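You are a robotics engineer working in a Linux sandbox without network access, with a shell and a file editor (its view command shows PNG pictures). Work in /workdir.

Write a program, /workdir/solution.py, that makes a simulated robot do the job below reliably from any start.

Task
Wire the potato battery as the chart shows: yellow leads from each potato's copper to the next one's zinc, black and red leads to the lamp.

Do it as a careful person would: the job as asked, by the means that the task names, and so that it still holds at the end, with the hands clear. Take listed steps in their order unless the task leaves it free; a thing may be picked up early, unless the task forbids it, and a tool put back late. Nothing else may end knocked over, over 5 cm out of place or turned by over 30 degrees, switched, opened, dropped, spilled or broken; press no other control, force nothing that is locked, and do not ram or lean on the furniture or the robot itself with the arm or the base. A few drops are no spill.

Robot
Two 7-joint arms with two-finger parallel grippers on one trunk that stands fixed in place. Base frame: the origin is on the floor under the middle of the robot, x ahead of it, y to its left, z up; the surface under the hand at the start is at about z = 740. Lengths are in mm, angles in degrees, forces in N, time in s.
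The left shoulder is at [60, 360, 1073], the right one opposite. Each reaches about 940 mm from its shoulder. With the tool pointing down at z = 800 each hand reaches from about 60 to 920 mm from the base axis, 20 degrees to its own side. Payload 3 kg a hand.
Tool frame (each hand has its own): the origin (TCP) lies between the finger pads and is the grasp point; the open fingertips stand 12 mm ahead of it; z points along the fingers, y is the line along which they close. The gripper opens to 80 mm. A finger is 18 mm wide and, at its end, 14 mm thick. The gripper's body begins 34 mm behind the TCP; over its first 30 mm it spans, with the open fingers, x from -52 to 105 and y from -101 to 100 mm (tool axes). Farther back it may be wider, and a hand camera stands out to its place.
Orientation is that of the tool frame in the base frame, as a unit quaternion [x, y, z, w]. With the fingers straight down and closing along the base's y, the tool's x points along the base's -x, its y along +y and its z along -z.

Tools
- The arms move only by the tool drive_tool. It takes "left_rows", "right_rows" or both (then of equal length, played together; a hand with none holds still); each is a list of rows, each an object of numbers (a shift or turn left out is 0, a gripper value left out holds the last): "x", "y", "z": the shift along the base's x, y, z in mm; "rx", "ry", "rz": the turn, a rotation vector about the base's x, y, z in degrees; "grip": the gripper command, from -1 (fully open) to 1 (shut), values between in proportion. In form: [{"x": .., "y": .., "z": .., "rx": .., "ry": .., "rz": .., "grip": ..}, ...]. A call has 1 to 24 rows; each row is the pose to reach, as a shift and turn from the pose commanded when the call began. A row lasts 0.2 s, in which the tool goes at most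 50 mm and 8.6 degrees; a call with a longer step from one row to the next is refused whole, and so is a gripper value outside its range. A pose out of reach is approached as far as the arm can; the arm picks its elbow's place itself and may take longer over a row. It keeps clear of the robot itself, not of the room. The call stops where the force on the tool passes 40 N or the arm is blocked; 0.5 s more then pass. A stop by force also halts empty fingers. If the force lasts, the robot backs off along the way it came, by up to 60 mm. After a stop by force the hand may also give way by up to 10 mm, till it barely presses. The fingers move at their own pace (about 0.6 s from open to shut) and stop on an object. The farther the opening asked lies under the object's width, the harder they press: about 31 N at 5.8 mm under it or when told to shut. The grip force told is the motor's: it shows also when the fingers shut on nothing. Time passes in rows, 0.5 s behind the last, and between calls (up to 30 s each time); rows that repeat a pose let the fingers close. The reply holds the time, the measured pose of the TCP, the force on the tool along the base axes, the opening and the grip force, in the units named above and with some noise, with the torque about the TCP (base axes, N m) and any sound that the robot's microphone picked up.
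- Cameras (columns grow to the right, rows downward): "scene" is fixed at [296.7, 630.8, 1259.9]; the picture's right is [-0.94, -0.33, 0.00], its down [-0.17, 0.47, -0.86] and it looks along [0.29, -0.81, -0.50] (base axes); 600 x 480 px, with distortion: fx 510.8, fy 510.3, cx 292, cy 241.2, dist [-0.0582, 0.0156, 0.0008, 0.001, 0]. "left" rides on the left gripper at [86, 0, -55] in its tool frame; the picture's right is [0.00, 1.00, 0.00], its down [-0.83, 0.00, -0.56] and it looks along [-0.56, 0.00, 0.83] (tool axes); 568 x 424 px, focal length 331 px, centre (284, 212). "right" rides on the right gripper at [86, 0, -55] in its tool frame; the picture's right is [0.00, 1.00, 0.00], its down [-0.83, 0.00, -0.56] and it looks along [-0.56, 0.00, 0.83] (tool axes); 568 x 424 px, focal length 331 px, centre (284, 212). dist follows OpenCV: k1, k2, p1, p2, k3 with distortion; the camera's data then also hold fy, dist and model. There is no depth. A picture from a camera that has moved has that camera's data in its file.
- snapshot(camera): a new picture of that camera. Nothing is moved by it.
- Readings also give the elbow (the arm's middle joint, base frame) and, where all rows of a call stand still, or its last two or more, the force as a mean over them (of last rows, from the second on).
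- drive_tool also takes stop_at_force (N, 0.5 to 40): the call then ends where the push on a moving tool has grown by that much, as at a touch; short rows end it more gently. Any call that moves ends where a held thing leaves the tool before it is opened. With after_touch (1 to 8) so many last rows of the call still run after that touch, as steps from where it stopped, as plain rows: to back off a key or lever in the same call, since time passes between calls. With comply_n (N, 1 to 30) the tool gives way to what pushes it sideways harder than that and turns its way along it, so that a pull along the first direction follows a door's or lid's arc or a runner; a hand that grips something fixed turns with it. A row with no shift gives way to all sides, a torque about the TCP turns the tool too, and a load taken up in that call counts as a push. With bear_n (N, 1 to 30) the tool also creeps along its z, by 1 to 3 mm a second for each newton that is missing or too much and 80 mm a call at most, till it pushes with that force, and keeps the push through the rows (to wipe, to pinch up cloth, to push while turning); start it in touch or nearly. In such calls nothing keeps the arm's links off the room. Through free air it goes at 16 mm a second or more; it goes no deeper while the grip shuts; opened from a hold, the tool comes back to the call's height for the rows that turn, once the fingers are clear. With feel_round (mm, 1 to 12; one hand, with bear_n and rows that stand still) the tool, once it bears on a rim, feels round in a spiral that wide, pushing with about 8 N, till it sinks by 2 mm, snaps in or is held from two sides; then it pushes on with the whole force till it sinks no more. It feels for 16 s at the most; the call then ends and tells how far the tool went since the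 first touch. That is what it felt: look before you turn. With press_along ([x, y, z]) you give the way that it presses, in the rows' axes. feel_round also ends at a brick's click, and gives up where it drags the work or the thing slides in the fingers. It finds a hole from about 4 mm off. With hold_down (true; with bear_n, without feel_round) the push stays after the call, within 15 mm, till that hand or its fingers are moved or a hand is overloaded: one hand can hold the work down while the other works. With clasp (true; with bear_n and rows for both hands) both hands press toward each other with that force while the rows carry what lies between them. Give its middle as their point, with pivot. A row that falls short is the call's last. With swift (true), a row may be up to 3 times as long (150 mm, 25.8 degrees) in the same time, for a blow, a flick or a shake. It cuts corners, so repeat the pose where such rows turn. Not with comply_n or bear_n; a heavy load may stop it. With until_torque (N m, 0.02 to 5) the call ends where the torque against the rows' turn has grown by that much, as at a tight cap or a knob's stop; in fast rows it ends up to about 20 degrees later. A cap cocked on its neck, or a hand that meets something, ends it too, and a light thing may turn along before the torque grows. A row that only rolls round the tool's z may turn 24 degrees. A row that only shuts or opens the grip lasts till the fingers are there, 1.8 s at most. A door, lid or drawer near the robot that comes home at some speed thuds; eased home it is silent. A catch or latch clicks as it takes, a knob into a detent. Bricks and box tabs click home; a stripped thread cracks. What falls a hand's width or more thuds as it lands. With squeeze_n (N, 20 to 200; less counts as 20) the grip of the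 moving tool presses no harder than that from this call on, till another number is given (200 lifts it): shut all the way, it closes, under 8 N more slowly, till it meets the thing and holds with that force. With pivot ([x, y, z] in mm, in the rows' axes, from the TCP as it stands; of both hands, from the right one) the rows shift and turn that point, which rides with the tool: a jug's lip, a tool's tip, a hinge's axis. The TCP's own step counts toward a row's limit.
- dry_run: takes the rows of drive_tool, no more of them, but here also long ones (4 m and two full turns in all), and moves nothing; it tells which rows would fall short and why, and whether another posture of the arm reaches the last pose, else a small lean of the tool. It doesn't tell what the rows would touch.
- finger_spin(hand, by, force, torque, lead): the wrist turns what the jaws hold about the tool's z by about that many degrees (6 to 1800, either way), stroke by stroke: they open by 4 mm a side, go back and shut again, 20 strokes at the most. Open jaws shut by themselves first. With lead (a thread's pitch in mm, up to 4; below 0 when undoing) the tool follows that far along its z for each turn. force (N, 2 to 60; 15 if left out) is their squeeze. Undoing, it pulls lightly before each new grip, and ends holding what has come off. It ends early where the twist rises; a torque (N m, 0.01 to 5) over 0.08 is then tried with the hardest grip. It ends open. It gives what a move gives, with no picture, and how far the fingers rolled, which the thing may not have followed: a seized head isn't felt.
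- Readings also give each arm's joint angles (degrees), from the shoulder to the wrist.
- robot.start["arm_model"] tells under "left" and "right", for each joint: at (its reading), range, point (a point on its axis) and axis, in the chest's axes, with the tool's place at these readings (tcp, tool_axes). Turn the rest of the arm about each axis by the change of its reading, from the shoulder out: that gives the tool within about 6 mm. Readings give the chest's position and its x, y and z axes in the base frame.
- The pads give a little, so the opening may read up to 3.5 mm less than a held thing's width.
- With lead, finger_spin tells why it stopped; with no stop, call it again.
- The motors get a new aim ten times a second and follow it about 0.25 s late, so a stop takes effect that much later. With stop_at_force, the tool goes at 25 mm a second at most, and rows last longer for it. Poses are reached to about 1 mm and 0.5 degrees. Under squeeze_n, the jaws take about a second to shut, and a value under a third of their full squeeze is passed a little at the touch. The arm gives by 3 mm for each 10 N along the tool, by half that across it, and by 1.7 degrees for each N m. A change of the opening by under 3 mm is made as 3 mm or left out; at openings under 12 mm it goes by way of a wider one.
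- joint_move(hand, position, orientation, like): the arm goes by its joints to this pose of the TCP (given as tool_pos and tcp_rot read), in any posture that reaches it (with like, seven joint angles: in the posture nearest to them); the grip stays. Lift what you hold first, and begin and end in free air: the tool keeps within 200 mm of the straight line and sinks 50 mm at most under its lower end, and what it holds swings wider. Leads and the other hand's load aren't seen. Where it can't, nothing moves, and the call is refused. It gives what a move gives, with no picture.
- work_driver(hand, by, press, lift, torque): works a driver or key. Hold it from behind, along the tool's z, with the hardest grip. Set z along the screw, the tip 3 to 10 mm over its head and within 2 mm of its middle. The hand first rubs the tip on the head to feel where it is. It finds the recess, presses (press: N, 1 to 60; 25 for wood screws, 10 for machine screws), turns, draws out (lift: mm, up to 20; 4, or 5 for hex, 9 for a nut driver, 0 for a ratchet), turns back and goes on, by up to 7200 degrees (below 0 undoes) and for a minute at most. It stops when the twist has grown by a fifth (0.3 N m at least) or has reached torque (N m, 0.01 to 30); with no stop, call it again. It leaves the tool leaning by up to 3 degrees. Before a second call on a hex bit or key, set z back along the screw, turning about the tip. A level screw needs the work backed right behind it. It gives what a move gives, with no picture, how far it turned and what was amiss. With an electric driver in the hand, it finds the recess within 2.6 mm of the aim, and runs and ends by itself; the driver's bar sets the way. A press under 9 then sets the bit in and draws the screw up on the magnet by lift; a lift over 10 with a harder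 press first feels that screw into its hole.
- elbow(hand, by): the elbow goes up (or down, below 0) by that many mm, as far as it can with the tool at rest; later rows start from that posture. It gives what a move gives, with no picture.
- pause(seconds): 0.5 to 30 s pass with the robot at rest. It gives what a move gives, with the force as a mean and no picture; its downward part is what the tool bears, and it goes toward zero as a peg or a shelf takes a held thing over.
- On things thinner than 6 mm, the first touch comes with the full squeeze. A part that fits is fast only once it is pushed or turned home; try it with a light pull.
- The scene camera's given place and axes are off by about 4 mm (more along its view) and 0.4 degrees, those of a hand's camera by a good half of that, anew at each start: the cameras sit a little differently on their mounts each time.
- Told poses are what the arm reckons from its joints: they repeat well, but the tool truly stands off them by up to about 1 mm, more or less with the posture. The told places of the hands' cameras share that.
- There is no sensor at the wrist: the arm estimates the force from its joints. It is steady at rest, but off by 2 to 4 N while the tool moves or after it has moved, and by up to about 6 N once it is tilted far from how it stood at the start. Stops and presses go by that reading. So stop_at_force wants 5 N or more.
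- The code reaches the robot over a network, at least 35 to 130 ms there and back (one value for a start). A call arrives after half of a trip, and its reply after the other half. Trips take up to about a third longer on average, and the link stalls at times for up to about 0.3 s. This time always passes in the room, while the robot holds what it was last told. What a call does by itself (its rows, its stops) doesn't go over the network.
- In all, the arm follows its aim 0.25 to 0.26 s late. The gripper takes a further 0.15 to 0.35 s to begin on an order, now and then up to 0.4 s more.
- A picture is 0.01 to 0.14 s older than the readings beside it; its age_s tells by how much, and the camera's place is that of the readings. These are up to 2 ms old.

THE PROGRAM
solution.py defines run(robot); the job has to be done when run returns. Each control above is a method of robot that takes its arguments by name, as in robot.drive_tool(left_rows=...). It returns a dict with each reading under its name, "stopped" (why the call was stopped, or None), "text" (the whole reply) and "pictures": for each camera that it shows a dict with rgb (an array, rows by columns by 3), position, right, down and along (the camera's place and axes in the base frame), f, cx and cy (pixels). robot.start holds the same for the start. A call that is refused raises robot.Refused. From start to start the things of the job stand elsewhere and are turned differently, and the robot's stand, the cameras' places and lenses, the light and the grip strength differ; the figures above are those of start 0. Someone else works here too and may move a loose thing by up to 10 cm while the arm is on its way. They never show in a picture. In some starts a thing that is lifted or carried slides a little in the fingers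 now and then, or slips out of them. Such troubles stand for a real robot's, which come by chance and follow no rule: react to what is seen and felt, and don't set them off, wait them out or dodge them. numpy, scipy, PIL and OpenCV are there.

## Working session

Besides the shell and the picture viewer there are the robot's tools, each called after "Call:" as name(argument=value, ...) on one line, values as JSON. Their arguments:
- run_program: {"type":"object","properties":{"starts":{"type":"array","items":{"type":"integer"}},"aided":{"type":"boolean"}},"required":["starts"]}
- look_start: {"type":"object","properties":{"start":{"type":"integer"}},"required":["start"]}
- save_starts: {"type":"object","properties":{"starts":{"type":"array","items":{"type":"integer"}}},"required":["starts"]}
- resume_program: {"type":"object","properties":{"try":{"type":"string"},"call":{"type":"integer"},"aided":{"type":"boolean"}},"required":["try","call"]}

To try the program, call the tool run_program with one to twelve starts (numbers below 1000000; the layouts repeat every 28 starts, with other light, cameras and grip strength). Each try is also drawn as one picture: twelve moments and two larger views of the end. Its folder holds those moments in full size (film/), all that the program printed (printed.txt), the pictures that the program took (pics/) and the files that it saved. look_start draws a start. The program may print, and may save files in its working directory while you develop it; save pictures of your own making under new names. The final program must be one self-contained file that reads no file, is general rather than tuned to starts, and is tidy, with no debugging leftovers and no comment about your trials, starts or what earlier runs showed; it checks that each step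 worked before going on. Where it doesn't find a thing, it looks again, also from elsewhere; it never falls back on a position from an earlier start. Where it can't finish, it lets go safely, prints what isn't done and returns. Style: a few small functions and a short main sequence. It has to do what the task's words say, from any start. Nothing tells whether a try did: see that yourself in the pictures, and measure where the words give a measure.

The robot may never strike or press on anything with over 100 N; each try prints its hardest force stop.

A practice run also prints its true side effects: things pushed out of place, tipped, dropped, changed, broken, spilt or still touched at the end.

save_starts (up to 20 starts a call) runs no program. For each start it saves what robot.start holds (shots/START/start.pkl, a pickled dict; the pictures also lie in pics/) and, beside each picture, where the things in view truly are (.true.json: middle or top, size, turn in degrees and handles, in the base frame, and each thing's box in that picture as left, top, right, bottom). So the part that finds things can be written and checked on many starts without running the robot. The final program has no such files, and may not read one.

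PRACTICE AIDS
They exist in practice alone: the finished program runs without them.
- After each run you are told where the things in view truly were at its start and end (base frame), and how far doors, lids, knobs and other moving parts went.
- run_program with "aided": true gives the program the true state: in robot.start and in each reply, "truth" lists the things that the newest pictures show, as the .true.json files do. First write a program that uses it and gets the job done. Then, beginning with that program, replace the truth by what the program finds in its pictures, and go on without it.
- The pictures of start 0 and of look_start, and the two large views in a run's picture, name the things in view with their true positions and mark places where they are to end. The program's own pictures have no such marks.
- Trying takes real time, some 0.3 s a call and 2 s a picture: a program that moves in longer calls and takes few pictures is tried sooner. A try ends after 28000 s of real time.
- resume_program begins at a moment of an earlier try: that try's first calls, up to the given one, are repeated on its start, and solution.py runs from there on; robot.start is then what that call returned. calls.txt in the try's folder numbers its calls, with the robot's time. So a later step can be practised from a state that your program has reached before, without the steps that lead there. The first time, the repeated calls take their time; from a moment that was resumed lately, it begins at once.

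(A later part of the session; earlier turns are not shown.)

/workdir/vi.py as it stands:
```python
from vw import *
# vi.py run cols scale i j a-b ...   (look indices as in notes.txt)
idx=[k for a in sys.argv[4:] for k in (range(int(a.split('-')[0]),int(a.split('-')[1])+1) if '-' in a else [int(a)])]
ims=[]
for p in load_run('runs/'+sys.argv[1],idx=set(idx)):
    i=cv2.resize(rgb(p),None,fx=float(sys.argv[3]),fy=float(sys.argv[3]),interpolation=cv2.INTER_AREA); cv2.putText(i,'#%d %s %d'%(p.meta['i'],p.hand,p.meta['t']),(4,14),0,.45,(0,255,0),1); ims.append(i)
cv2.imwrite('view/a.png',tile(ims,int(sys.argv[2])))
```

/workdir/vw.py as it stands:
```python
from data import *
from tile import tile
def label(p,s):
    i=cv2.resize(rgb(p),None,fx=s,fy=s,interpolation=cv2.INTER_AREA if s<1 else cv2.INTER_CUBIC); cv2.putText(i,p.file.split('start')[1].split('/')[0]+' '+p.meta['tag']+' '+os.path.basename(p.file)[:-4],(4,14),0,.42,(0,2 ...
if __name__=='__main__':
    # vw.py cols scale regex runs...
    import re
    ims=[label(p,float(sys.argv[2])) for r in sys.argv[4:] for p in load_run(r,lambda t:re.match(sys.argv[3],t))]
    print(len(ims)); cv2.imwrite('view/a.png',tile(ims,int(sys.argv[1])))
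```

```bash
cd /workdir && python sm.py 036 | cut -c1-250; sed -n 1,200p runs/036_start219/notes.txt | grep -n -E "stands|GONE|push|eased|probe|SEATED|free|hold" | cut -c1-160 | head -70
```

```text
036_start198 
 93#53 yL [100 -22 -18] 2Zn 1Cu 
 377#111 yR cop[-26 -261 -41] 3Zn 2Cu 
 634#169 yR [-105 -249 -23] 4Zn 3Cu 
 947#237 yL [-193 -88 -8] 5Zn 4Cu 
 1217#296 yR [41 -303 -41] 6Zn 5Cu 
 1535#360 bL [-109 105 -23] [F] black 1Zn 
 1786#411 rL [-167 329 -44] [STOP (left hand): the force on the tool passe] 6Cu red [#470 END 14]
036_start201 
 95#53 yR [126 -106 -27] [#59 no plug was seen hanging cle] 
 242#82 yL [102 226 -30] [STOP (left hand): the force on the tool passe] [#83 fingers met something] 
 328#106 yL [102 225 -30] [STOP (left hand): the force on the tool passe] [#107 fingers met something] 
 412#130 yL [126 246 -44] 2Zn 1Cu 
 687#188 yR cop[-108 -389 -41] 3Zn 2Cu 
 955#247 yR [-156 -21 -19] 3Cu 4Zn 
 1229#306 yR [182 -233 -42] [STOP (left hand): the held thing left the too] [#316 thud] [#316 move fell short (stopped in ] 
 1382#339 yR [-9 -345 -41] 4Cu 5Zn 
 1656#398 yR cop[163 -446 -41] ns 6Zn 5Cu 
 1936#456 bL [114 181 -27] 1Zn black 
 2195#506 rL [-102 172 -22] [F] [#519 no plug was seen hanging cle] 
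 2400#542 rL [-99 188 -18] red 6Cu [#603 END 14]
036_start202 
 97#53 yR [134 -200 7] 1Cu 2Zn 
 371#108 yR [-120 -152 -19] 3Zn [#145 pop] 2Cu 
 644#167 yR [-189 -233 -44] 3Cu 4Zn 
 926#226 yR [-174 -217 -20] 4Cu 5Zn 
 1212#285 yL [141 366 -44] 6Zn 5Cu 
 1582#362 bL bla[-158 272 -41] 1Zn black 
 1843#413 rR [-133 20 -46] [F] [#414 hand met something above lea] 
 1916#437 rR [-146 96 -46] 6Cu red [#496 END 14]
036_start204 
 93#53 yR [85 -176 -20] [STOP (right hand): the held thing left the to] [#55 lead got caught or slipped a] 
 182#78 yR [107 1 -20] [STOP (right hand): the force on the tool pass] [#79 fingers met something] 
 266#102 yR [102 -158 -24] [STOP (right hand): the force on the tool pass] [#103 fingers met something] 
 348#126 yR [122 -140 -40] 2Zn 1Cu 
 611#184 yL [-120 169 -33] [F] [#197 no plug was seen hanging cle] 
 814#220 yL [-141 171 -33] [F] 2Cu 3Zn 
 1074#276 yR cop[-91 -282 -41] 4Zn 3Cu 
 1350#335 yR cop[-156 39 -41] 5Zn 4Cu 
 1635#397 yR [-191 -93 -32] [#410 no plug was seen hanging cle] 
 1788#433 yR [29 -391 -36] 5Cu 6Zn 
 2084#494 bL [-152 227 -30] [#508 thud] [#508 another lead fell off this o] 
 2270#531 bL [-69 508 -40] 1Zn black 
 2520#581 rL red[-156 260 -41] 6Cu red [#642 END 14]
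036_start208 
 93#53 yR [122 -134 -12] 2Zn 1Cu 
 370#111 yL [127 -38 -11] 3Zn 2Cu 
 645#171 yL [132 270 -20] 4Zn 3Cu 
 918#232 yL [-123 -176 -21] 5Zn 4Cu 
 1173#288 yR [-91 -319 -17] [#301 no plug was seen hanging cle] 
 1380#324 yR [42 -338 -22] 6Zn ns 5Cu 
 1686#385 bL [-16 -159 -8] [F] [#388 lead got caught or slipped a] 
 1777#411 bL [162 348 -44] 1Zn black 
 2034#461 rL [59 355 -44] red [#531 pop] 6Cu(5m) [#553 PROUD 6Cu] [#574 END 14]
036_start210 
 98#53 yL [99 172 -18] [#59 another lead hangs on this o] [#61 thud] 
 236#82 yL zin[-102 -218 -8] 1Cu 2Zn 
 528#144 yR [105 -208 -17] 3Zn 2Cu 
 831#205 yR [41 -206 -19] 4Zn 3Cu 
 1105#263 yL [-161 -24 -25] 4Cu 5Zn 
 1373#319 yL [-88 422 -30] 6Zn 5Cu 
 1653#378 bR bla[-171 311 -41] [#378 reach] 
 1728#401 bR [-204 302 -44] 1Zn black 
 2000#455 rL [129 185 -11] 6Cu red [#513 END 14]
036_start212 
 92#53 yL [-119 -31 -28] [#66 no plug was seen hanging cle] 
 272#89 yL [-106 -97 -26] [#102 no plug was seen hanging cle] 
 478#125 yL [-105 -76 -21] [F] [#138 no plug was seen hanging cle] 
 688#161 yR [-43 -163 -21] 1Cu 2Zn 
 954#219 yL [-129 -53 -42] 2Cu 3Zn 
 1224#275 yR [119 -205 -16] 4Zn 3Cu 
 1491#333 yR [3 334 -46] 5Zn 4Cu 
 1758#395 yL [-10 426 -42] 6Zn [#434 pop] ns [STOP (left hand): the held thing left the too] [#434 move fell short (stopped in ] ns [#457 plug did not go home] [#480 GONE 5Cu] 
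 2115#480 yL [94 16 3] [F] [#481 free end got caught or slipp] 
 2212#504 yL cop[-135 59 -31] [F] [#505 hand met something above lea] 
 2283#528 yL [-108 59 -11] ns ns [#563 UNSNAPPED 5Cu] [#584 GONE 5Zn] [#584 PROUD 5Cu] [no way xN] [#653 PROUD 5Cu] [no way xN] [#768 PROUD 5Cu] [no way xN] [#837 PROUD 5Cu] [no way xN] [#952 PROUD 5Cu] [#952 no way was found to take hol] [#954 END 8
036_start213 
 96#53 yR [101 -100 -20] [STOP (right hand): the force on the tool pass] [#54 fingers met something] 
 187#77 yR [87 -112 -19] [F] [#79 lead got caught or slipped a] 
 276#102 yR [-36 -201 -16] 1Cu 2Zn 
 562#160 yR [-3 -155 -20] [F] [STOP (right hand): the force on the tool pass] [#161 hand met something above lea] 
 640#184 yR [94 -122 -8] 3Zn [#226 pop] ns [#226 pop, snap] 2Cu [#248 GONE 3Zn] 
 958#248 yR zin[-70 -46 14] [#249 free end has to be laid down] [F] [#272 GONE 2Zn] [#272 GONE 2Cu] 
 1060#272 yL zin[-134 -72 -4] [F] [#273 hand met something above lea] 
 1139#296 yL [-83 -40 8] [#300 no plug was seen dangling cl] [F] [#302 reach] 
 1277#323 yL zin[-80 25 11] [#324 free end has to be laid down] [F] 
 1387#347 yL [-163 141 3] [#351 no plug was seen dangling cl] [F] 
 1517#374 yR zin[-119 20 11] [#375 free end has to be laid down] 
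 1634#398 yL [-113 49 5] [#402 no plug was seen dangling cl] [F] 
 1759#425 yL zin[-123 18 -5] [#426 thud] [#426 free end has to be laid down] 
 1866#449 yL zin[-126 15 -7] [#450 free end has to be laid down] 
 1976#473 yL [-134 35 3] [F] [#474 hand met something above lea] 
 2050#497 yL zin[-152 25 -4] [#498 free end has to be laid down] 
 2158#521 yL [-107 233 -46] [#522 free end has to be laid down] [F] 
 2271#545 yL [-171 86 2] [#549 no plug was seen dangling cl] [F] 
 2402#572 yL [-161 99 -11] [F] [#573 hand met something above lea] 
 2477#596 yR zin[-167 73 -19] [#597 free end has to be laid down] [F] 
 2591#620 yR zin[-158 7 -12] [F] [#621 hand met something above lea] 
 2674#644 yR zin[-157 7 -11] [#645 free end has to be laid down] [F] 
 2790#668 yL [-168 164 1] [F] [#669 hand met something above lea] [#692 no way was found to take hol] 
 2920#715 yL zin[-132 115 10] [F] [#716 hand met something above lea] 
 2995#739 yL [-183 82 -9] [F] [#740 hand met something above lea] [#742 END 1]
036_start215 
 102#53 yL cop[128 42 -41] 2Zn 1Cu 
 390#111 yR [77 -208 -10] [#124 plug has slid too far in fin] 
 566#147 yL cop[-72 424 -41] 3Zn 2Cu 
 852#207 yR [-107 -197 4] 3Cu 4Zn 
 1137#269 yL [-91 -36 -11] 5Zn 4Cu 
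 1425#328 yL [-93 272 -12] 6Zn 5Cu 
 1700#384 bL bla[-165 199 -41] 1Zn black 
 1960#435 rL red[-123 106 -36] [#449 thud] [#457 another lead fell off this o] 
 2165#480 rL red[-74 461 -41] 6Cu red [#538 END 14]
036_start217 
 93#53 yR [32 -177 -11] 2Zn 1Cu 
 379#114 yR [66 -216 -12] 3Zn 2Cu 
 665#172 yR [-148 -276 -22] 4Zn 3Cu 
 949#234 yL cop[46 333 -41] 4Cu 5Zn 
 1241#296 yR cop[67 -282 -41] [F] [#297 hand met something above lea] 
 1312#320 yR [94 -311 -18] 6Zn 5Cu 
 1594#381 bL [-118 397 -12] [#392 thud] [#395 another lead fell off this o] 
 1780#418 bL bla[-98 446 -41] 1Zn black 
 2040#469 rL [-99 234 -29] [#480 thud] [#483 another lead fell off this o] 
 2217#506 rL cop[-70 455 -41] red 6Cu [#565 END 14]
036_start218 
 103#53 yR [108 -101 -22] [STOP (right hand): the force on the tool pass] [#54 fingers met something] 
 192#77 yR [93 -110 -18] [STOP (right hand): the force on the tool pass] [#87 reach] 
 361#110 yL [-108 -177 -36] 1Cu 2Zn 
 647#166 yR [152 -137 -20] [#178 no plug was seen hanging cle] 
 860#201 yL [-172 -106 -15] 2Cu 3Zn 
 1141#257 yR zin[135 -150 -39] ns [STOP (right hand): the force on the tool pass] 3Cu 4Zn 
 1435#312 yL [-99 168 -19] [F] 4Cu 5Zn 
 1725#371 yL [-38 409 -42] 5Cu 6Zn 
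 2001#429 bL [44 396 -41] 1Zn black 
 2299#482 rL [-187 269 -44] [STOP (left hand): the force on the tool passe] [#483 fingers met something] 
 2377#506 rL [-166 285 -41] 6Cu red [#566 END 14]
036_start219 
 97#53 yL cop[127 229 -41] 2Zn 1Cu 
 374#109 yR [91 -204 -6] ns 2Cu 3Zn 
 671#168 yR [-100 46 -20] [F] [STOP (right hand): the force on the tool pass] [#169 fingers met something] 
 750#192 yR [10 -246 -13] 4Zn 3Cu [#248 GONE 3Zn] [no way xN] [#756 END 5]
12: 246 #74 hold left 12.2 0.53 [-2.9 -0.33 12.8] -0.01 
13: 247 #75 hold left 12.2 0.58 [-2.8 -0.29 12.7] -0.02 
15: 252 #76 probe 6 5.4 0 [-1.5 -1.5 2.1]
16: 253 #76 probe 8 7.3 0 [-2.2 -1.4 3.5]
17: 261 #76 push True 811.8 [0.5 0.6 11.8]
18: 262 #76 eased -0.2 [2.4 0.3 5.4]
19: 267 #77 SEATED 2Zn
22: 305 #86 hold left 11.7 0.69 [-0.17 -0.39 9.2] -0 
24: 309 #87 probe 6 5.2 0 [0.1 1.7 1.7]
25: 310 #87 probe 8 6.4 0 [-0.1 1.3 5.2]
26: 311 #87 probe 10 8.8 0 [-0.2 1.1 5.2]
27: 318 #87 push True 809.3 [-0.7 1.5 15.2]
28: 319 #87 eased 0 [-0.1 2 6.5]
29: 325 #88 SEATED 1Cu
33: 374 #109 stands 1Cu 0.99 -1
34: 374 #109 stands 2Zn 0.58 -1
45: 535 #138 hold right 12.2 0.67 [-0.61 -0.06 8.9] 0 
47: 540 #139 probe 6 4.3 0 [-0.1 -0.1 3.8]
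48: 541 #139 probe 8 5.8 0 [-0.7 0.2 8.9]
49: 542 #139 probe 10 7.9 0 [-0.9 -0.3 6.9]
50: 547 #139 push False 813.7 [-3.1 -2 23.9]
51: 548 #139 eased 0 [-2.4 -1.4 7.8]
52: 562 #139 push True 825.2 [-1.2 0.5 15.6]
53: 563 #139 eased 0.2 [-1 1.3 6.6]
54: 568 #140 SEATED 2Cu
57: 600 #144 hold right 12.2 0.6 [-0.26 -0.24 9.1] -0.04 
60: 606 #146 probe 6 5.6 0 [0.4 -2.8 2.8]
61: 607 #146 probe 8 7.9 0 [1.8 -2.8 2.3]
62: 612 #146 push True 810.7 [0.3 -0.4 10.2]
63: 613 #146 eased 0 [-2.2 -0.9 8.2]
64: 619 #147 SEATED 3Zn
68: 671 #168 stands 1Cu 1 0
69: 671 #168 stands 2Zn 0.61 0
70: 671 #168 stands 2Cu 0.84 -1
71: 671 #168 stands 3Zn 0.58 -1
79: 750 #192 stands 1Cu 0.99 -1
80: 750 #192 stands 2Zn 0.63 0
81: 750 #192 stands 2Cu 0.82 -1
82: 750 #192 stands 3Zn 0.55 -1
91: 891 #213 hold right 12 0.53 [0.99 0.03 16.3] 0.19 
92: 893 #214 hold right 12 0.57 [0.73 -0.17 16.2] 0.18 
94: 897 #215 probe 6 5.3 0 [0.6 -0.7 2.1]
95: 898 #215 probe 8 6.5 0 [0 -0.6 4.2]
96: 899 #215 probe 10 8.5 0 [-0.9 -0.8 5.7]
97: 905 #215 push True 817.1 [-1 -0.6 15.2]
98: 906 #215 eased 0 [0.5 -0.2 5.6]
99: 911 #216 SEATED 4Zn
102: 946 #225 hold right 12.2 0.64 [-0.83 -0.43 9.2] -0 
104: 950 #226 probe 6 5.6 0 [-1 2 5.7]
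105: 951 #226 probe 8 6.6 0 [-1.2 1.7 8.5]
106: 952 #226 probe 10 8.7 0 [-0.3 1.5 6.5]
107: 957 #226 push True 809.5 [0.3 1.1 10.1]
108: 958 #226 eased 0 [-1.5 -1.5 10.9]
109: 963 #227 SEATED 3Cu
113:1010 #248 stands 1Cu 0.98 -1
114:1010 #248 stands 2Zn 0.63 0
115:1010 #248 stands 2Cu 0.84 0
116:1010 #248 stands 3Zn 0.4 -1
117:1010 #248 GONE 3Zn
118:1010 #248 stands 3Cu 0.91 0
119:1010 #248 stands 4Zn 0.55 -1
120:1010 #248 free [-145 -171 -26] 0.67 yellow -18.5
121:1010 #248 SETBACK no way was found to take hold of a lead
125:1065 #271 stands 1Cu 1 0
126:1065 #271 stands 2Zn 0.6 -1
127:1065 #271 stands 2Cu 0.84 -1
128:1065 #271 stands 3Cu 0.87 1
129:1065 #271 stands 4Zn 0.55 -1
130:1065 #271 free
131:1065 #271 SETBACK no way was found to take hold of a lead
```

```bash
cd /workdir && awk '$1>=480 && $1<=650' runs/036_start202/notes.txt | cut -c1-170; echo ------208; awk '$1>=2200' runs/036_start208/notes.txt | grep -v stands | cut -c1-170; echo -----212;  awk '$1>=1860 && $1<=2120' runs/036_start212/notes.txt | cut -c1-170
```

```text
 487 #125 hang copper 0.93 [-0 6 -260] 20 [64, 0, 0]
 491 #128 near copper 0.89 0.71 [-0.32 0.02 -0.95] [-0.9 0.3 0.31] 
 491 #128 spin -70
 504 #131 near copper 0.85 0.75 [-0.09 0.32 -0.94] [-0.34 -0.9 -0.27] 
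 521 #133 hold right 12.2 0.61 [0.66 0.05 9.2] 0.02 
 521 #134 sight [-0.85 -0.07 0.01]
 524 #134 probe 6 4.9 0 [-1.6 -3.5 3.5]
 525 #134 probe 8 6.2 0 [-2.3 -3.8 5.9]
 526 #134 probe 10 8.6 0 [-2 -3.2 5.2]
 533 #134 push True 810.2 [-1.4 -2.5 14.3]
 534 #134 eased 0 [-0.8 -2.3 3.8]
 539 #135 SEATED 3Zn
 552 #138 behind 0.91 0.64 [-13 0.72 -0.36] -0.02 
 566 #143 taken 12.2 [-0.08 0 10] 0 [-0.97 -0.23 -0.02]
 576 #144 hold right 12.2 0.7 [-0.67 -0.19 9.7] 0 
 576 #145 sight [-0.78 -0.44 0]
 581 #145 probe 6 5.2 0 [-0.1 -0.9 2.8]
 582 #145 probe 8 6.7 0 [-1.3 -0.7 5]
 583 #145 probe 10 8.8 0 [-0.7 -0.4 4.4]
 589 #145 push True 810.4 [-0.4 -1 7.8]
 590 #145 eased 0 [-2.1 -1.6 4.4]
 596 #145 SOUND heard: pop
 596 #146 SEATED 2Cu
 642 #167 drift [-30 -37 0 154 0 63 -30] [-37 -37 7 154 4 63 -34]
 644 #167 plain [-30 -37 0 153 0 63 -30] [-31 -37 2 154 1 63 -30] [0.3 -0.5 0.4] [0.2 -0.5 -0.1]
 644 #167 board [-0.06 -0.64 0.24] -1.46
 644 #167 stands 1Cu 0.93 0
 644 #167 stands 2Zn 0.36 -2
 644 #167 stands 2Cu 0.51 5
 644 #167 stands 3Zn 0.6 -1
 644 #167 GRASP yellow right ['right'] None [-189 -233 -44] 21.1 o13
------208
2206 #490 behind 0.92 0.65 [-13.4 0.19 -0.4] 0 
2222 #495 taken 11.5 [0.29 -0 10] -0 [1 0.06 0.01]
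2230 #496 hold left 11.5 0.68 [-0.16 -0.03 9.7] 0.01 
2230 #497 sight None
2232 #498 sight None
2233 #499 sight None
2233 #500 sight None
2239 #500 probe 6 0.66 0 [-1.4 2.1 13.1]
2240 #500 probe 6 0.66 5 [-2.1 3.7 13.1]
2242 #500 probe 6 0.66 -5 [-2.3 2.7 13.3]
2243 #500 probe 6 0.86 10 [-1.9 2.8 13]
2245 #500 probe 6 0.86 -10 [-2.3 2.3 13]
2246 #500 probe 6 0.96 15 [-1.7 3.9 12.2]
2248 #500 probe 6 0.86 -15 [0.2 0.9 12.9]
2248 #500 miss
2250 #502 hold left 11.5 0.67 [-0.3 -0.12 9.8] 0.01 
2250 #503 sight None
2251 #504 sight None
2252 #505 sight None
2253 #506 sight None
2261 #506 probe 6 2.3 0 [-2 -0.6 7.7]
2262 #506 probe 6 3 5 [-2.1 -0.3 7.3]
2263 #506 probe 8 3.1 5 [-2.4 -0.7 10.4]
2265 #506 probe 8 3.3 -5 [-3 1.4 9.5]
2266 #506 probe 8 3.8 10 [-2.3 1.6 9.5]
2268 #506 probe 8 3.6 -10 [-1.8 0 10.6]
2270 #506 probe 8 3.8 15 [-1 -0.8 9.1]
2271 #506 probe 8 3.4 -15 [-2.7 0.4 10.6]
2272 #506 probe 10 3.7 -15 [-5.4 0.3 15.6]
2273 #506 probe 12 4 -15 [-4.4 -1.2 17.7]
2273 #506 miss
2276 #508 hold left 11.8 0.65 [-0.26 -0.19 8.1] 0.07 
2276 #509 hold left 11.8 0.69 [-0.2 -0.13 8.1] 0.08 
2276 #510 sight None
2278 #511 sight None
2278 #512 sight None
2279 #513 sight None
2288 #513 probe 6 0.99 0 [-1.9 1 10.5]
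2289 #513 probe 6 0.89 5 [-3.3 -0.4 12.5]
2291 #513 probe 6 1.39 -5 [-2.3 0.5 10.2]
2292 #513 probe 6 0.69 10 [-1.8 0.4 11.4]
2294 #513 probe 6 2 -10 [-2.8 -1.7 8.8]
2296 #513 probe 6 0.99 15 [-2 -0.1 11.6]
2297 #513 probe 6 3.3 -15 [-2.4 -0.9 5.6]
2298 #513 probe 8 3.7 -15 [-1.1 -1.8 8.8]
2299 #513 probe 10 4.2 -15 [-2.2 -0.9 14.1]
2300 #513 probe 12 5 -15 [-3.2 0.2 17.9]
2300 #513 miss
2302 #515 hold left 12.2 0.69 [-0.26 0.2 7.9] 0.06 
2302 #516 sight None
2303 #517 sight None
2304 #518 sight None
2305 #519 sight None
2312 #519 probe 6 0.36 0 [-2.4 2.7 14.6]
2313 #519 probe 6 0.36 5 [-0.8 2.1 12.1]
2315 #519 probe 6 0.36 -5 [-3 2.8 13.8]
2316 #519 probe 6 0.46 10 [0.8 3.2 12]
2318 #519 probe 6 0.46 -10 [-2.8 3.6 14.9]
2319 #519 probe 6 0.46 15 [0.6 1.9 10.7]
2321 #519 probe 6 0.46 -15 [1.8 0.6 10.4]
2321 #519 miss
2324 #521 hold left 12.2 0.68 [-0.11 0.04 7.8] 0.05 
2324 #522 sight None
2325 #523 sight None
2326 #524 sight None
2326 #525 sight None
2333 #525 probe 6 0.37 0 [-4.1 3.3 15]
2335 #525 probe 6 0.37 5 [-0.7 0.9 13.1]
2336 #525 probe 6 0.27 -5 [-1.1 0.7 14.8]
2338 #525 probe 6 0.27 10 [-0.5 1.2 14.2]
2340 #525 probe 6 0.27 -10 [0.8 -1.9 13.1]
2341 #525 probe 6 0.27 15 [-0.8 2.2 13.5]
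2343 #525 probe 6 0.27 -15 [-0.1 -2.3 12.6]
2343 #525 miss
2345 #527 hold left 12.2 0.71 [-0.21 0.09 7.8] 0.05 
2345 #528 sight None
2346 #529 sight None
2347 #530 sight None
2348 #531 sight None
2354 #531 probe 6 3 0 [-0.9 2.7 7.8]
2356 #531 probe 6 3.8 5 [-1.3 2.3 6.3]
2357 #531 probe 8 5.1 5 [-3.4 2.9 6.9]
2358 #531 SOUND heard: pop
2358 #531 probe 10 6 5 [-1.2 2 9.5]
2359 #531 probe 12 6.2 5 [-2.3 3.1 13.8]
2360 #531 probe 14 7.1 5 [-2.9 3.5 16.5]
2366 #532 SEATED 6Cu
2414 #553 drift [-32 -37 2 154 2 63 -31] [-35 -37 5 153 3 63 -32]
2416 #553 plain [-30 -37 1 154 0 63 -30] [-31 -37 1 153 1 64 -30] [0.5 0.2 -0.1] [-0.2 -0.3 -0.3]
2416 #553 board [-0.76 0.11 0.24] -1.31
2416 #553 PROUD 6Cu
2451 #553 push True 825.7 [-0.9 0.4 34.4]
2452 #553 eased 0.7 [-1 -1.3 6.5]
2498 #574 drift [-32 -36 2 153 2 63 -31] [-35 -37 5 153 3 63 -32]
2500 #574 plain [-30 -37 0 153 1 64 -30] [-30 -37 1 153 0 63 -30] [0.4 0.2 0.4] [0.6 0.1 0.2]
2500 #574 board [-0.61 0.19 0.27] -1.31
2500 #574 END 14
-----212
1868 #411 hang copper 1.06 [5 -14 -304] 15 [88, 0, 0]
1872 #414 near copper 0.94 0.66 [0.01 0.25 -0.97] [-0.99 -0.1 -0.04] 
1872 #414 spin 85
1882 #417 near copper 0.91 0.73 [-0.23 0.05 -0.97] [-0.1 0.99 0.08] 
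1900 #419 hold left 12.2 0.69 [-0.44 0.08 9.2] 0 
1900 #420 sight [-0.53 -0.07 0]
1902 #420 probe 6 5.1 0 [-0.4 0.5 1.5]
1903 #420 probe 8 6.8 0 [0.4 1.6 3.9]
1904 #420 probe 10 8.9 0 [0.1 2.4 3.6]
1910 #420 push True 811.2 [-0.5 0.5 10.5]
1911 #420 eased 0 [-0.7 0.1 5.4]
1916 #421 SEATED 6Zn
1929 #424 behind 0.95 0.68 [-12.9 0.21 0.45] -0.04 
1943 #429 taken 12.2 [-0.14 0 10.2] -0 [-1 0.04 -0.02]
1952 #430 hold left 12.2 0.73 [-0.32 0.13 10.2] -0.01 
1952 #431 sight None
1953 #432 sight None
1954 #433 sight None
1955 #434 sight None
1960 #434 probe 6 1.24 0 [-2.3 1.2 8]
1962 #434 probe 6 2 5 [0.7 -1.1 5.2]
1963 #434 probe 8 2.3 5 [-0.9 0.3 9.1]
1964 #434 probe 8 5 -5 [1.6 -2 5.1]
1965 #434 probe 10 5.5 -5 [0.4 -1.2 5.5]
1966 #434 probe 12 5.9 -5 [0 -0.2 9.2]
1967 #434 probe 14 6.4 -5 [-0.7 -0.1 10.7]
1968 #434 probe 16 7.7 -5 [-0.2 -1.3 11.9]
1971 #434 SOUND heard: pop
1971 #434 push False 816.4 [2.5 1.2 23.7]
1972 #434 eased 1.2 [0.2 2.2 5.1]
1975 #434 STOP stopped in row 4 (left hand): the held thing left the tool; the comman [0.3 0.8 -0.5] [-1.1 2.1 -0.1]
1975 #434 SETBACK a move fell short (stopped in row 4 (left hand): the held thing left the tool; the commanded pose is now the measured one)
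2025 #457 drift [-34 -37 4 153 3 64 -32] [-35 -37 5 153 3 64 -32]
2027 #457 plain [-30 -37 1 153 0 64 -30] [-31 -37 2 153 1 64 -30] [0.6 -0.2 0.6] [0.1 -0.2 0.2]
2027 #457 board [-0.35 -0.08 0.06] -1.11
2027 #457 stands 1Cu 0.96 -1
2027 #457 stands 2Zn 0.7 -2
2027 #457 stands 2Cu 0.92 0
2027 #457 stands 3Zn 0.65 -1
2027 #457 stands 3Cu 0.87 0
2027 #457 stands 4Zn 0.7 -1
2027 #457 stands 4Cu 0.97 -1
2027 #457 stands 5Zn 0.45 -2
2027 #457 stands 5Cu 0.65 0
2027 #457 stands 6Zn 0.65 0
2068 #457 push False 809.1 [3.4 -0.5 7.3]
2069 #457 eased -0.1 [2.9 0.9 5.8]
2075 #457 SETBACK a plug did not go home
2113 #480 drift [-35 -37 5 153 3 64 -33] [-35 -37 5 154 4 64 -32]
2115 #480 plain [-30 -37 0 154 0 63 -30] [-30 -37 1 154 1 63 -30] [-0.1 0 -0.1] [-0.2 0.3 0]
2115 #480 board [-0.44 -0.03 0.04] -1.12
2115 #480 stands 1Cu 0.95 -1
2115 #480 stands 2Zn 0.68 -2
2115 #480 stands 2Cu 0.93 0
2115 #480 stands 3Zn 0.64 -2
2115 #480 stands 3Cu 0.89 -1
2115 #480 stands 4Zn 0.67 -2
2115 #480 stands 4Cu 0.98 0
2115 #480 stands 5Zn 0.35 -1
2115 #480 stands 5Cu 0.4 -2
2115 #480 GONE 5Cu
2115 #480 stands 6Zn 0.65 0
2115 #480 free [-89 360 -41] 1.04 red 659 [45 28 4] 0.9 yellow -155.3
2115 #480 GRASP yellow left ['left', 'right'] None [94 16 3] -220.9 o13
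```

```bash
cd /workdir && awk '$1>=90 && $1<=1065' runs/036_start213/notes.txt | grep -v -E "drift|plain|near|hang" | cut -c1-190
```

```text
  96 #53 board [-0.42 -0.08 -0] -1.6
  96 #53 GRASP yellow right ['left', 'right'] None [101 -100 -20] -202.5 o13
 136 #54 STOP stopped in row 1 (right hand): the force on the tool passed its limit  [-0.4 -0.1 -1.6] [-0.1 -1.1 1.8]
 137 #54 SETBACK the fingers met something
 187 #77 board [-0.29 -0.08 -0] -1.6
 187 #77 GRASP yellow right ['left', 'right'] None [87 -112 -19] -176.7 o32
 227 #78 closed 0 [-4 -2.3 12.5]
 229 #78 lift right t 228.7 stopped in row 2 (right hand): the force [641.4, -184.4, 794.6] F [-0.9, 0.7, 0.8] w 0 []
 235 #79 SETBACK the lead got caught or slipped as it was lifted
 276 #102 board [-0.44 -0.02 0.04] -1.6
 276 #102 GRASP yellow right ['left', 'right'] None [-36 -201 -16] -11.3 o13
 311 #103 closed 0 [-0.4 -0.2 -0.5]
 348 #111 spin -85
 386 #118 behind 0.88 0.66 [-15.2 -0.01 -1.05] 0 
 400 #123 taken 11.8 [0.84 -0 7.2] -0 [-0.94 -0.34 0]
 437 #131 hold right 11.8 0.74 [0.69 -0.29 7.7] 0.01 
 437 #132 sight [0.16 -0.48 0]
 443 #132 probe 6 5.5 0 [-2.6 -2.1 2.3]
 444 #132 probe 8 6.9 0 [-0.9 -2.6 4.7]
 445 #132 probe 10 8.8 0 [-1.5 -1.5 4.2]
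 451 #132 push True 808.7 [-0.2 -1 10.4]
 452 #132 eased 0 [-0.5 0 3.7]
 457 #133 SEATED 1Cu
 471 #136 behind 0.85 0.61 [-14.4 1.08 0.83] -0.05 
 480 #136 taken 11.6 [-0.22 0 8.7] 0 [0 0 0]
 489 #137 hold right 11.6 0.76 [-0.45 -0.07 8.9] 0.01 
 489 #138 sight [0 -0.26 -0]
 493 #138 probe 6 5.5 0 [-1.6 -0.7 0.9]
 494 #138 probe 8 6.3 0 [-1.3 -0.4 2.5]
 495 #138 probe 10 7.3 0 [-2.9 -1.1 5.8]
 503 #138 push True 809.3 [-1.8 -2.2 18.1]
 504 #138 eased 0 [-0.3 -2.2 3.9]
 510 #139 SEATED 2Zn
 562 #160 board [-0.3 0.02 0] -1.5
 562 #160 stands 1Cu 0.86 -1
 562 #160 stands 2Zn 0.64 -1
 562 #160 GRASP yellow right ['left', 'right'] None [-3 -155 -20] 8 o13
 594 #161 STOP stopped in row 1 (right hand): the force on the tool passed its limit  [1.1 -1.2 -0.8] [-1.1 -0.9 0.2]
 594 #161 down [-0.49 -0.09  6.  ] right t 594.2 stopped in row 1 (right hand): the force [552.7, -227.4, 779.8] F [-1.1, -0.9, 0.2] w 13.1 []
 594 #161 SETBACK the hand met something above the lead
 640 #184 board [-0.18 -0.11 0] -1.5
 640 #184 stands 1Cu 0.84 -1
 640 #184 stands 2Zn 0.66 0
 640 #184 GRASP yellow right ['left', 'right'] None [94 -122 -8] -3 o13
 673 #185 closed 0.2 [-0.2 -1.5 1.3]
 709 #193 spin 55
 748 #200 behind 0.89 0.65 [-14.3 0.6 -0.29] 0 
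 756 #200 taken 11.8 [-0.11 0 7.8] -0 [0 0 0]
 775 #206 spin -80
 803 #211 hold right 11.6 0.65 [0.73 -0.04 8.1] -0.01 
 803 #212 sight [0 -0.15 0]
 806 #212 probe 6 5 0 [-2 -2.6 2.9]
 807 #212 probe 8 6.1 0 [-2.9 -2.2 5.3]
 808 #212 probe 10 8.1 0 [-1 -1.7 5.3]
 815 #212 push True 809.5 [-0.1 0.3 17.1]
 816 #212 eased 0 [-1.4 -0.8 6]
 822 #213 SEATED 3Zn
 837 #216 behind 0.9 0.68 [-16 1.33 -0.34] -0.02 
 851 #221 taken 12.2 [0.31 0 8.2] -0 [-0.94 -0.33 -0.01]
 861 #222 hold right 12.2 0.67 [0.06 0.14 8.5] 0 
 861 #223 sight None
 862 #224 sight None
 863 #225 sight None
 864 #226 sight None
 870 #226 probe 6 2 0 [-2 -0.4 10.2]
 871 #226 probe 6 2.8 5 [-2.1 0.7 9.3]
 873 #226 probe 6 3.7 -5 [-2.1 1.1 6.4]
 874 #226 probe 8 4.9 -5 [-4.2 -0.4 7.5]
 875 #226 probe 10 6.5 -5 [-3.4 -2.3 9.9]
 876 #226 probe 12 7.9 -5 [-2.7 -2.4 10.4]
 878 #226 SOUND heard: pop
 880 #226 push False 815 [-1.3 -3.7 23.4]
 881 #226 eased -0.4 [0.4 0.8 2]
 897 #226 SOUND heard: pop, snap
 897 #226 push True 827 [-3.6 -1.9 20.3]
 898 #226 eased 0.9 [-1.3 -2.6 6.5]
 904 #227 SEATED 2Cu
 958 #248 board [-0.59 -0.2 -0.05] -1.23
 958 #248 stands 1Cu 0.85 -1
 958 #248 stands 2Zn 0.6 1
 958 #248 stands 2Cu 0.93 3
 958 #248 stands 3Zn 0.19 11
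 958 #248 GONE 3Zn
 958 #248 free [-70 -46 14] 0.86 yellow -215.9
 958 #248 GRASP yellow right ['left', 'right'] zinc [-70 -46 14] 983.1 o21
 985 #249 closed 11.8 [0.6 0.7 -0.5]
 997 #249 SETBACK the free end has to be laid down afresh
1060 #272 board [-0.89 -0.48 -0] -1.04
1060 #272 stands 1Cu 0.96 -2
1060 #272 stands 2Zn 0.16 13
1060 #272 GONE 2Zn
1060 #272 stands 2Cu 0.2 14
1060 #272 GONE 2Cu
1060 #272 free [-112 -24 -13] 0.68 yellow -134 [-134 -72 -4] 0.69 yellow -168.1
1060 #272 GRASP yellow left ['left', 'right'] zinc [-134 -72 -4] 48.7 o21
```

```bash
cd /workdir && python vi.py 036_start213 3 1.0 213 221 222 223 226 227 && cp view/a.png view/b1.png && python vi.py 036_start212 3 1.0 421 429 430 431 434 435 && cp view/a.png view/b2.png && python vi.py 036_start208 3 1.0 496 497 501 507 531 532 && cp view/a.png view/b3.png && python vi.py 036_start202 3 1.0 133 135 143 144 145 146 && cp view/a.png view/b4.png
```

```text
(no output)
```

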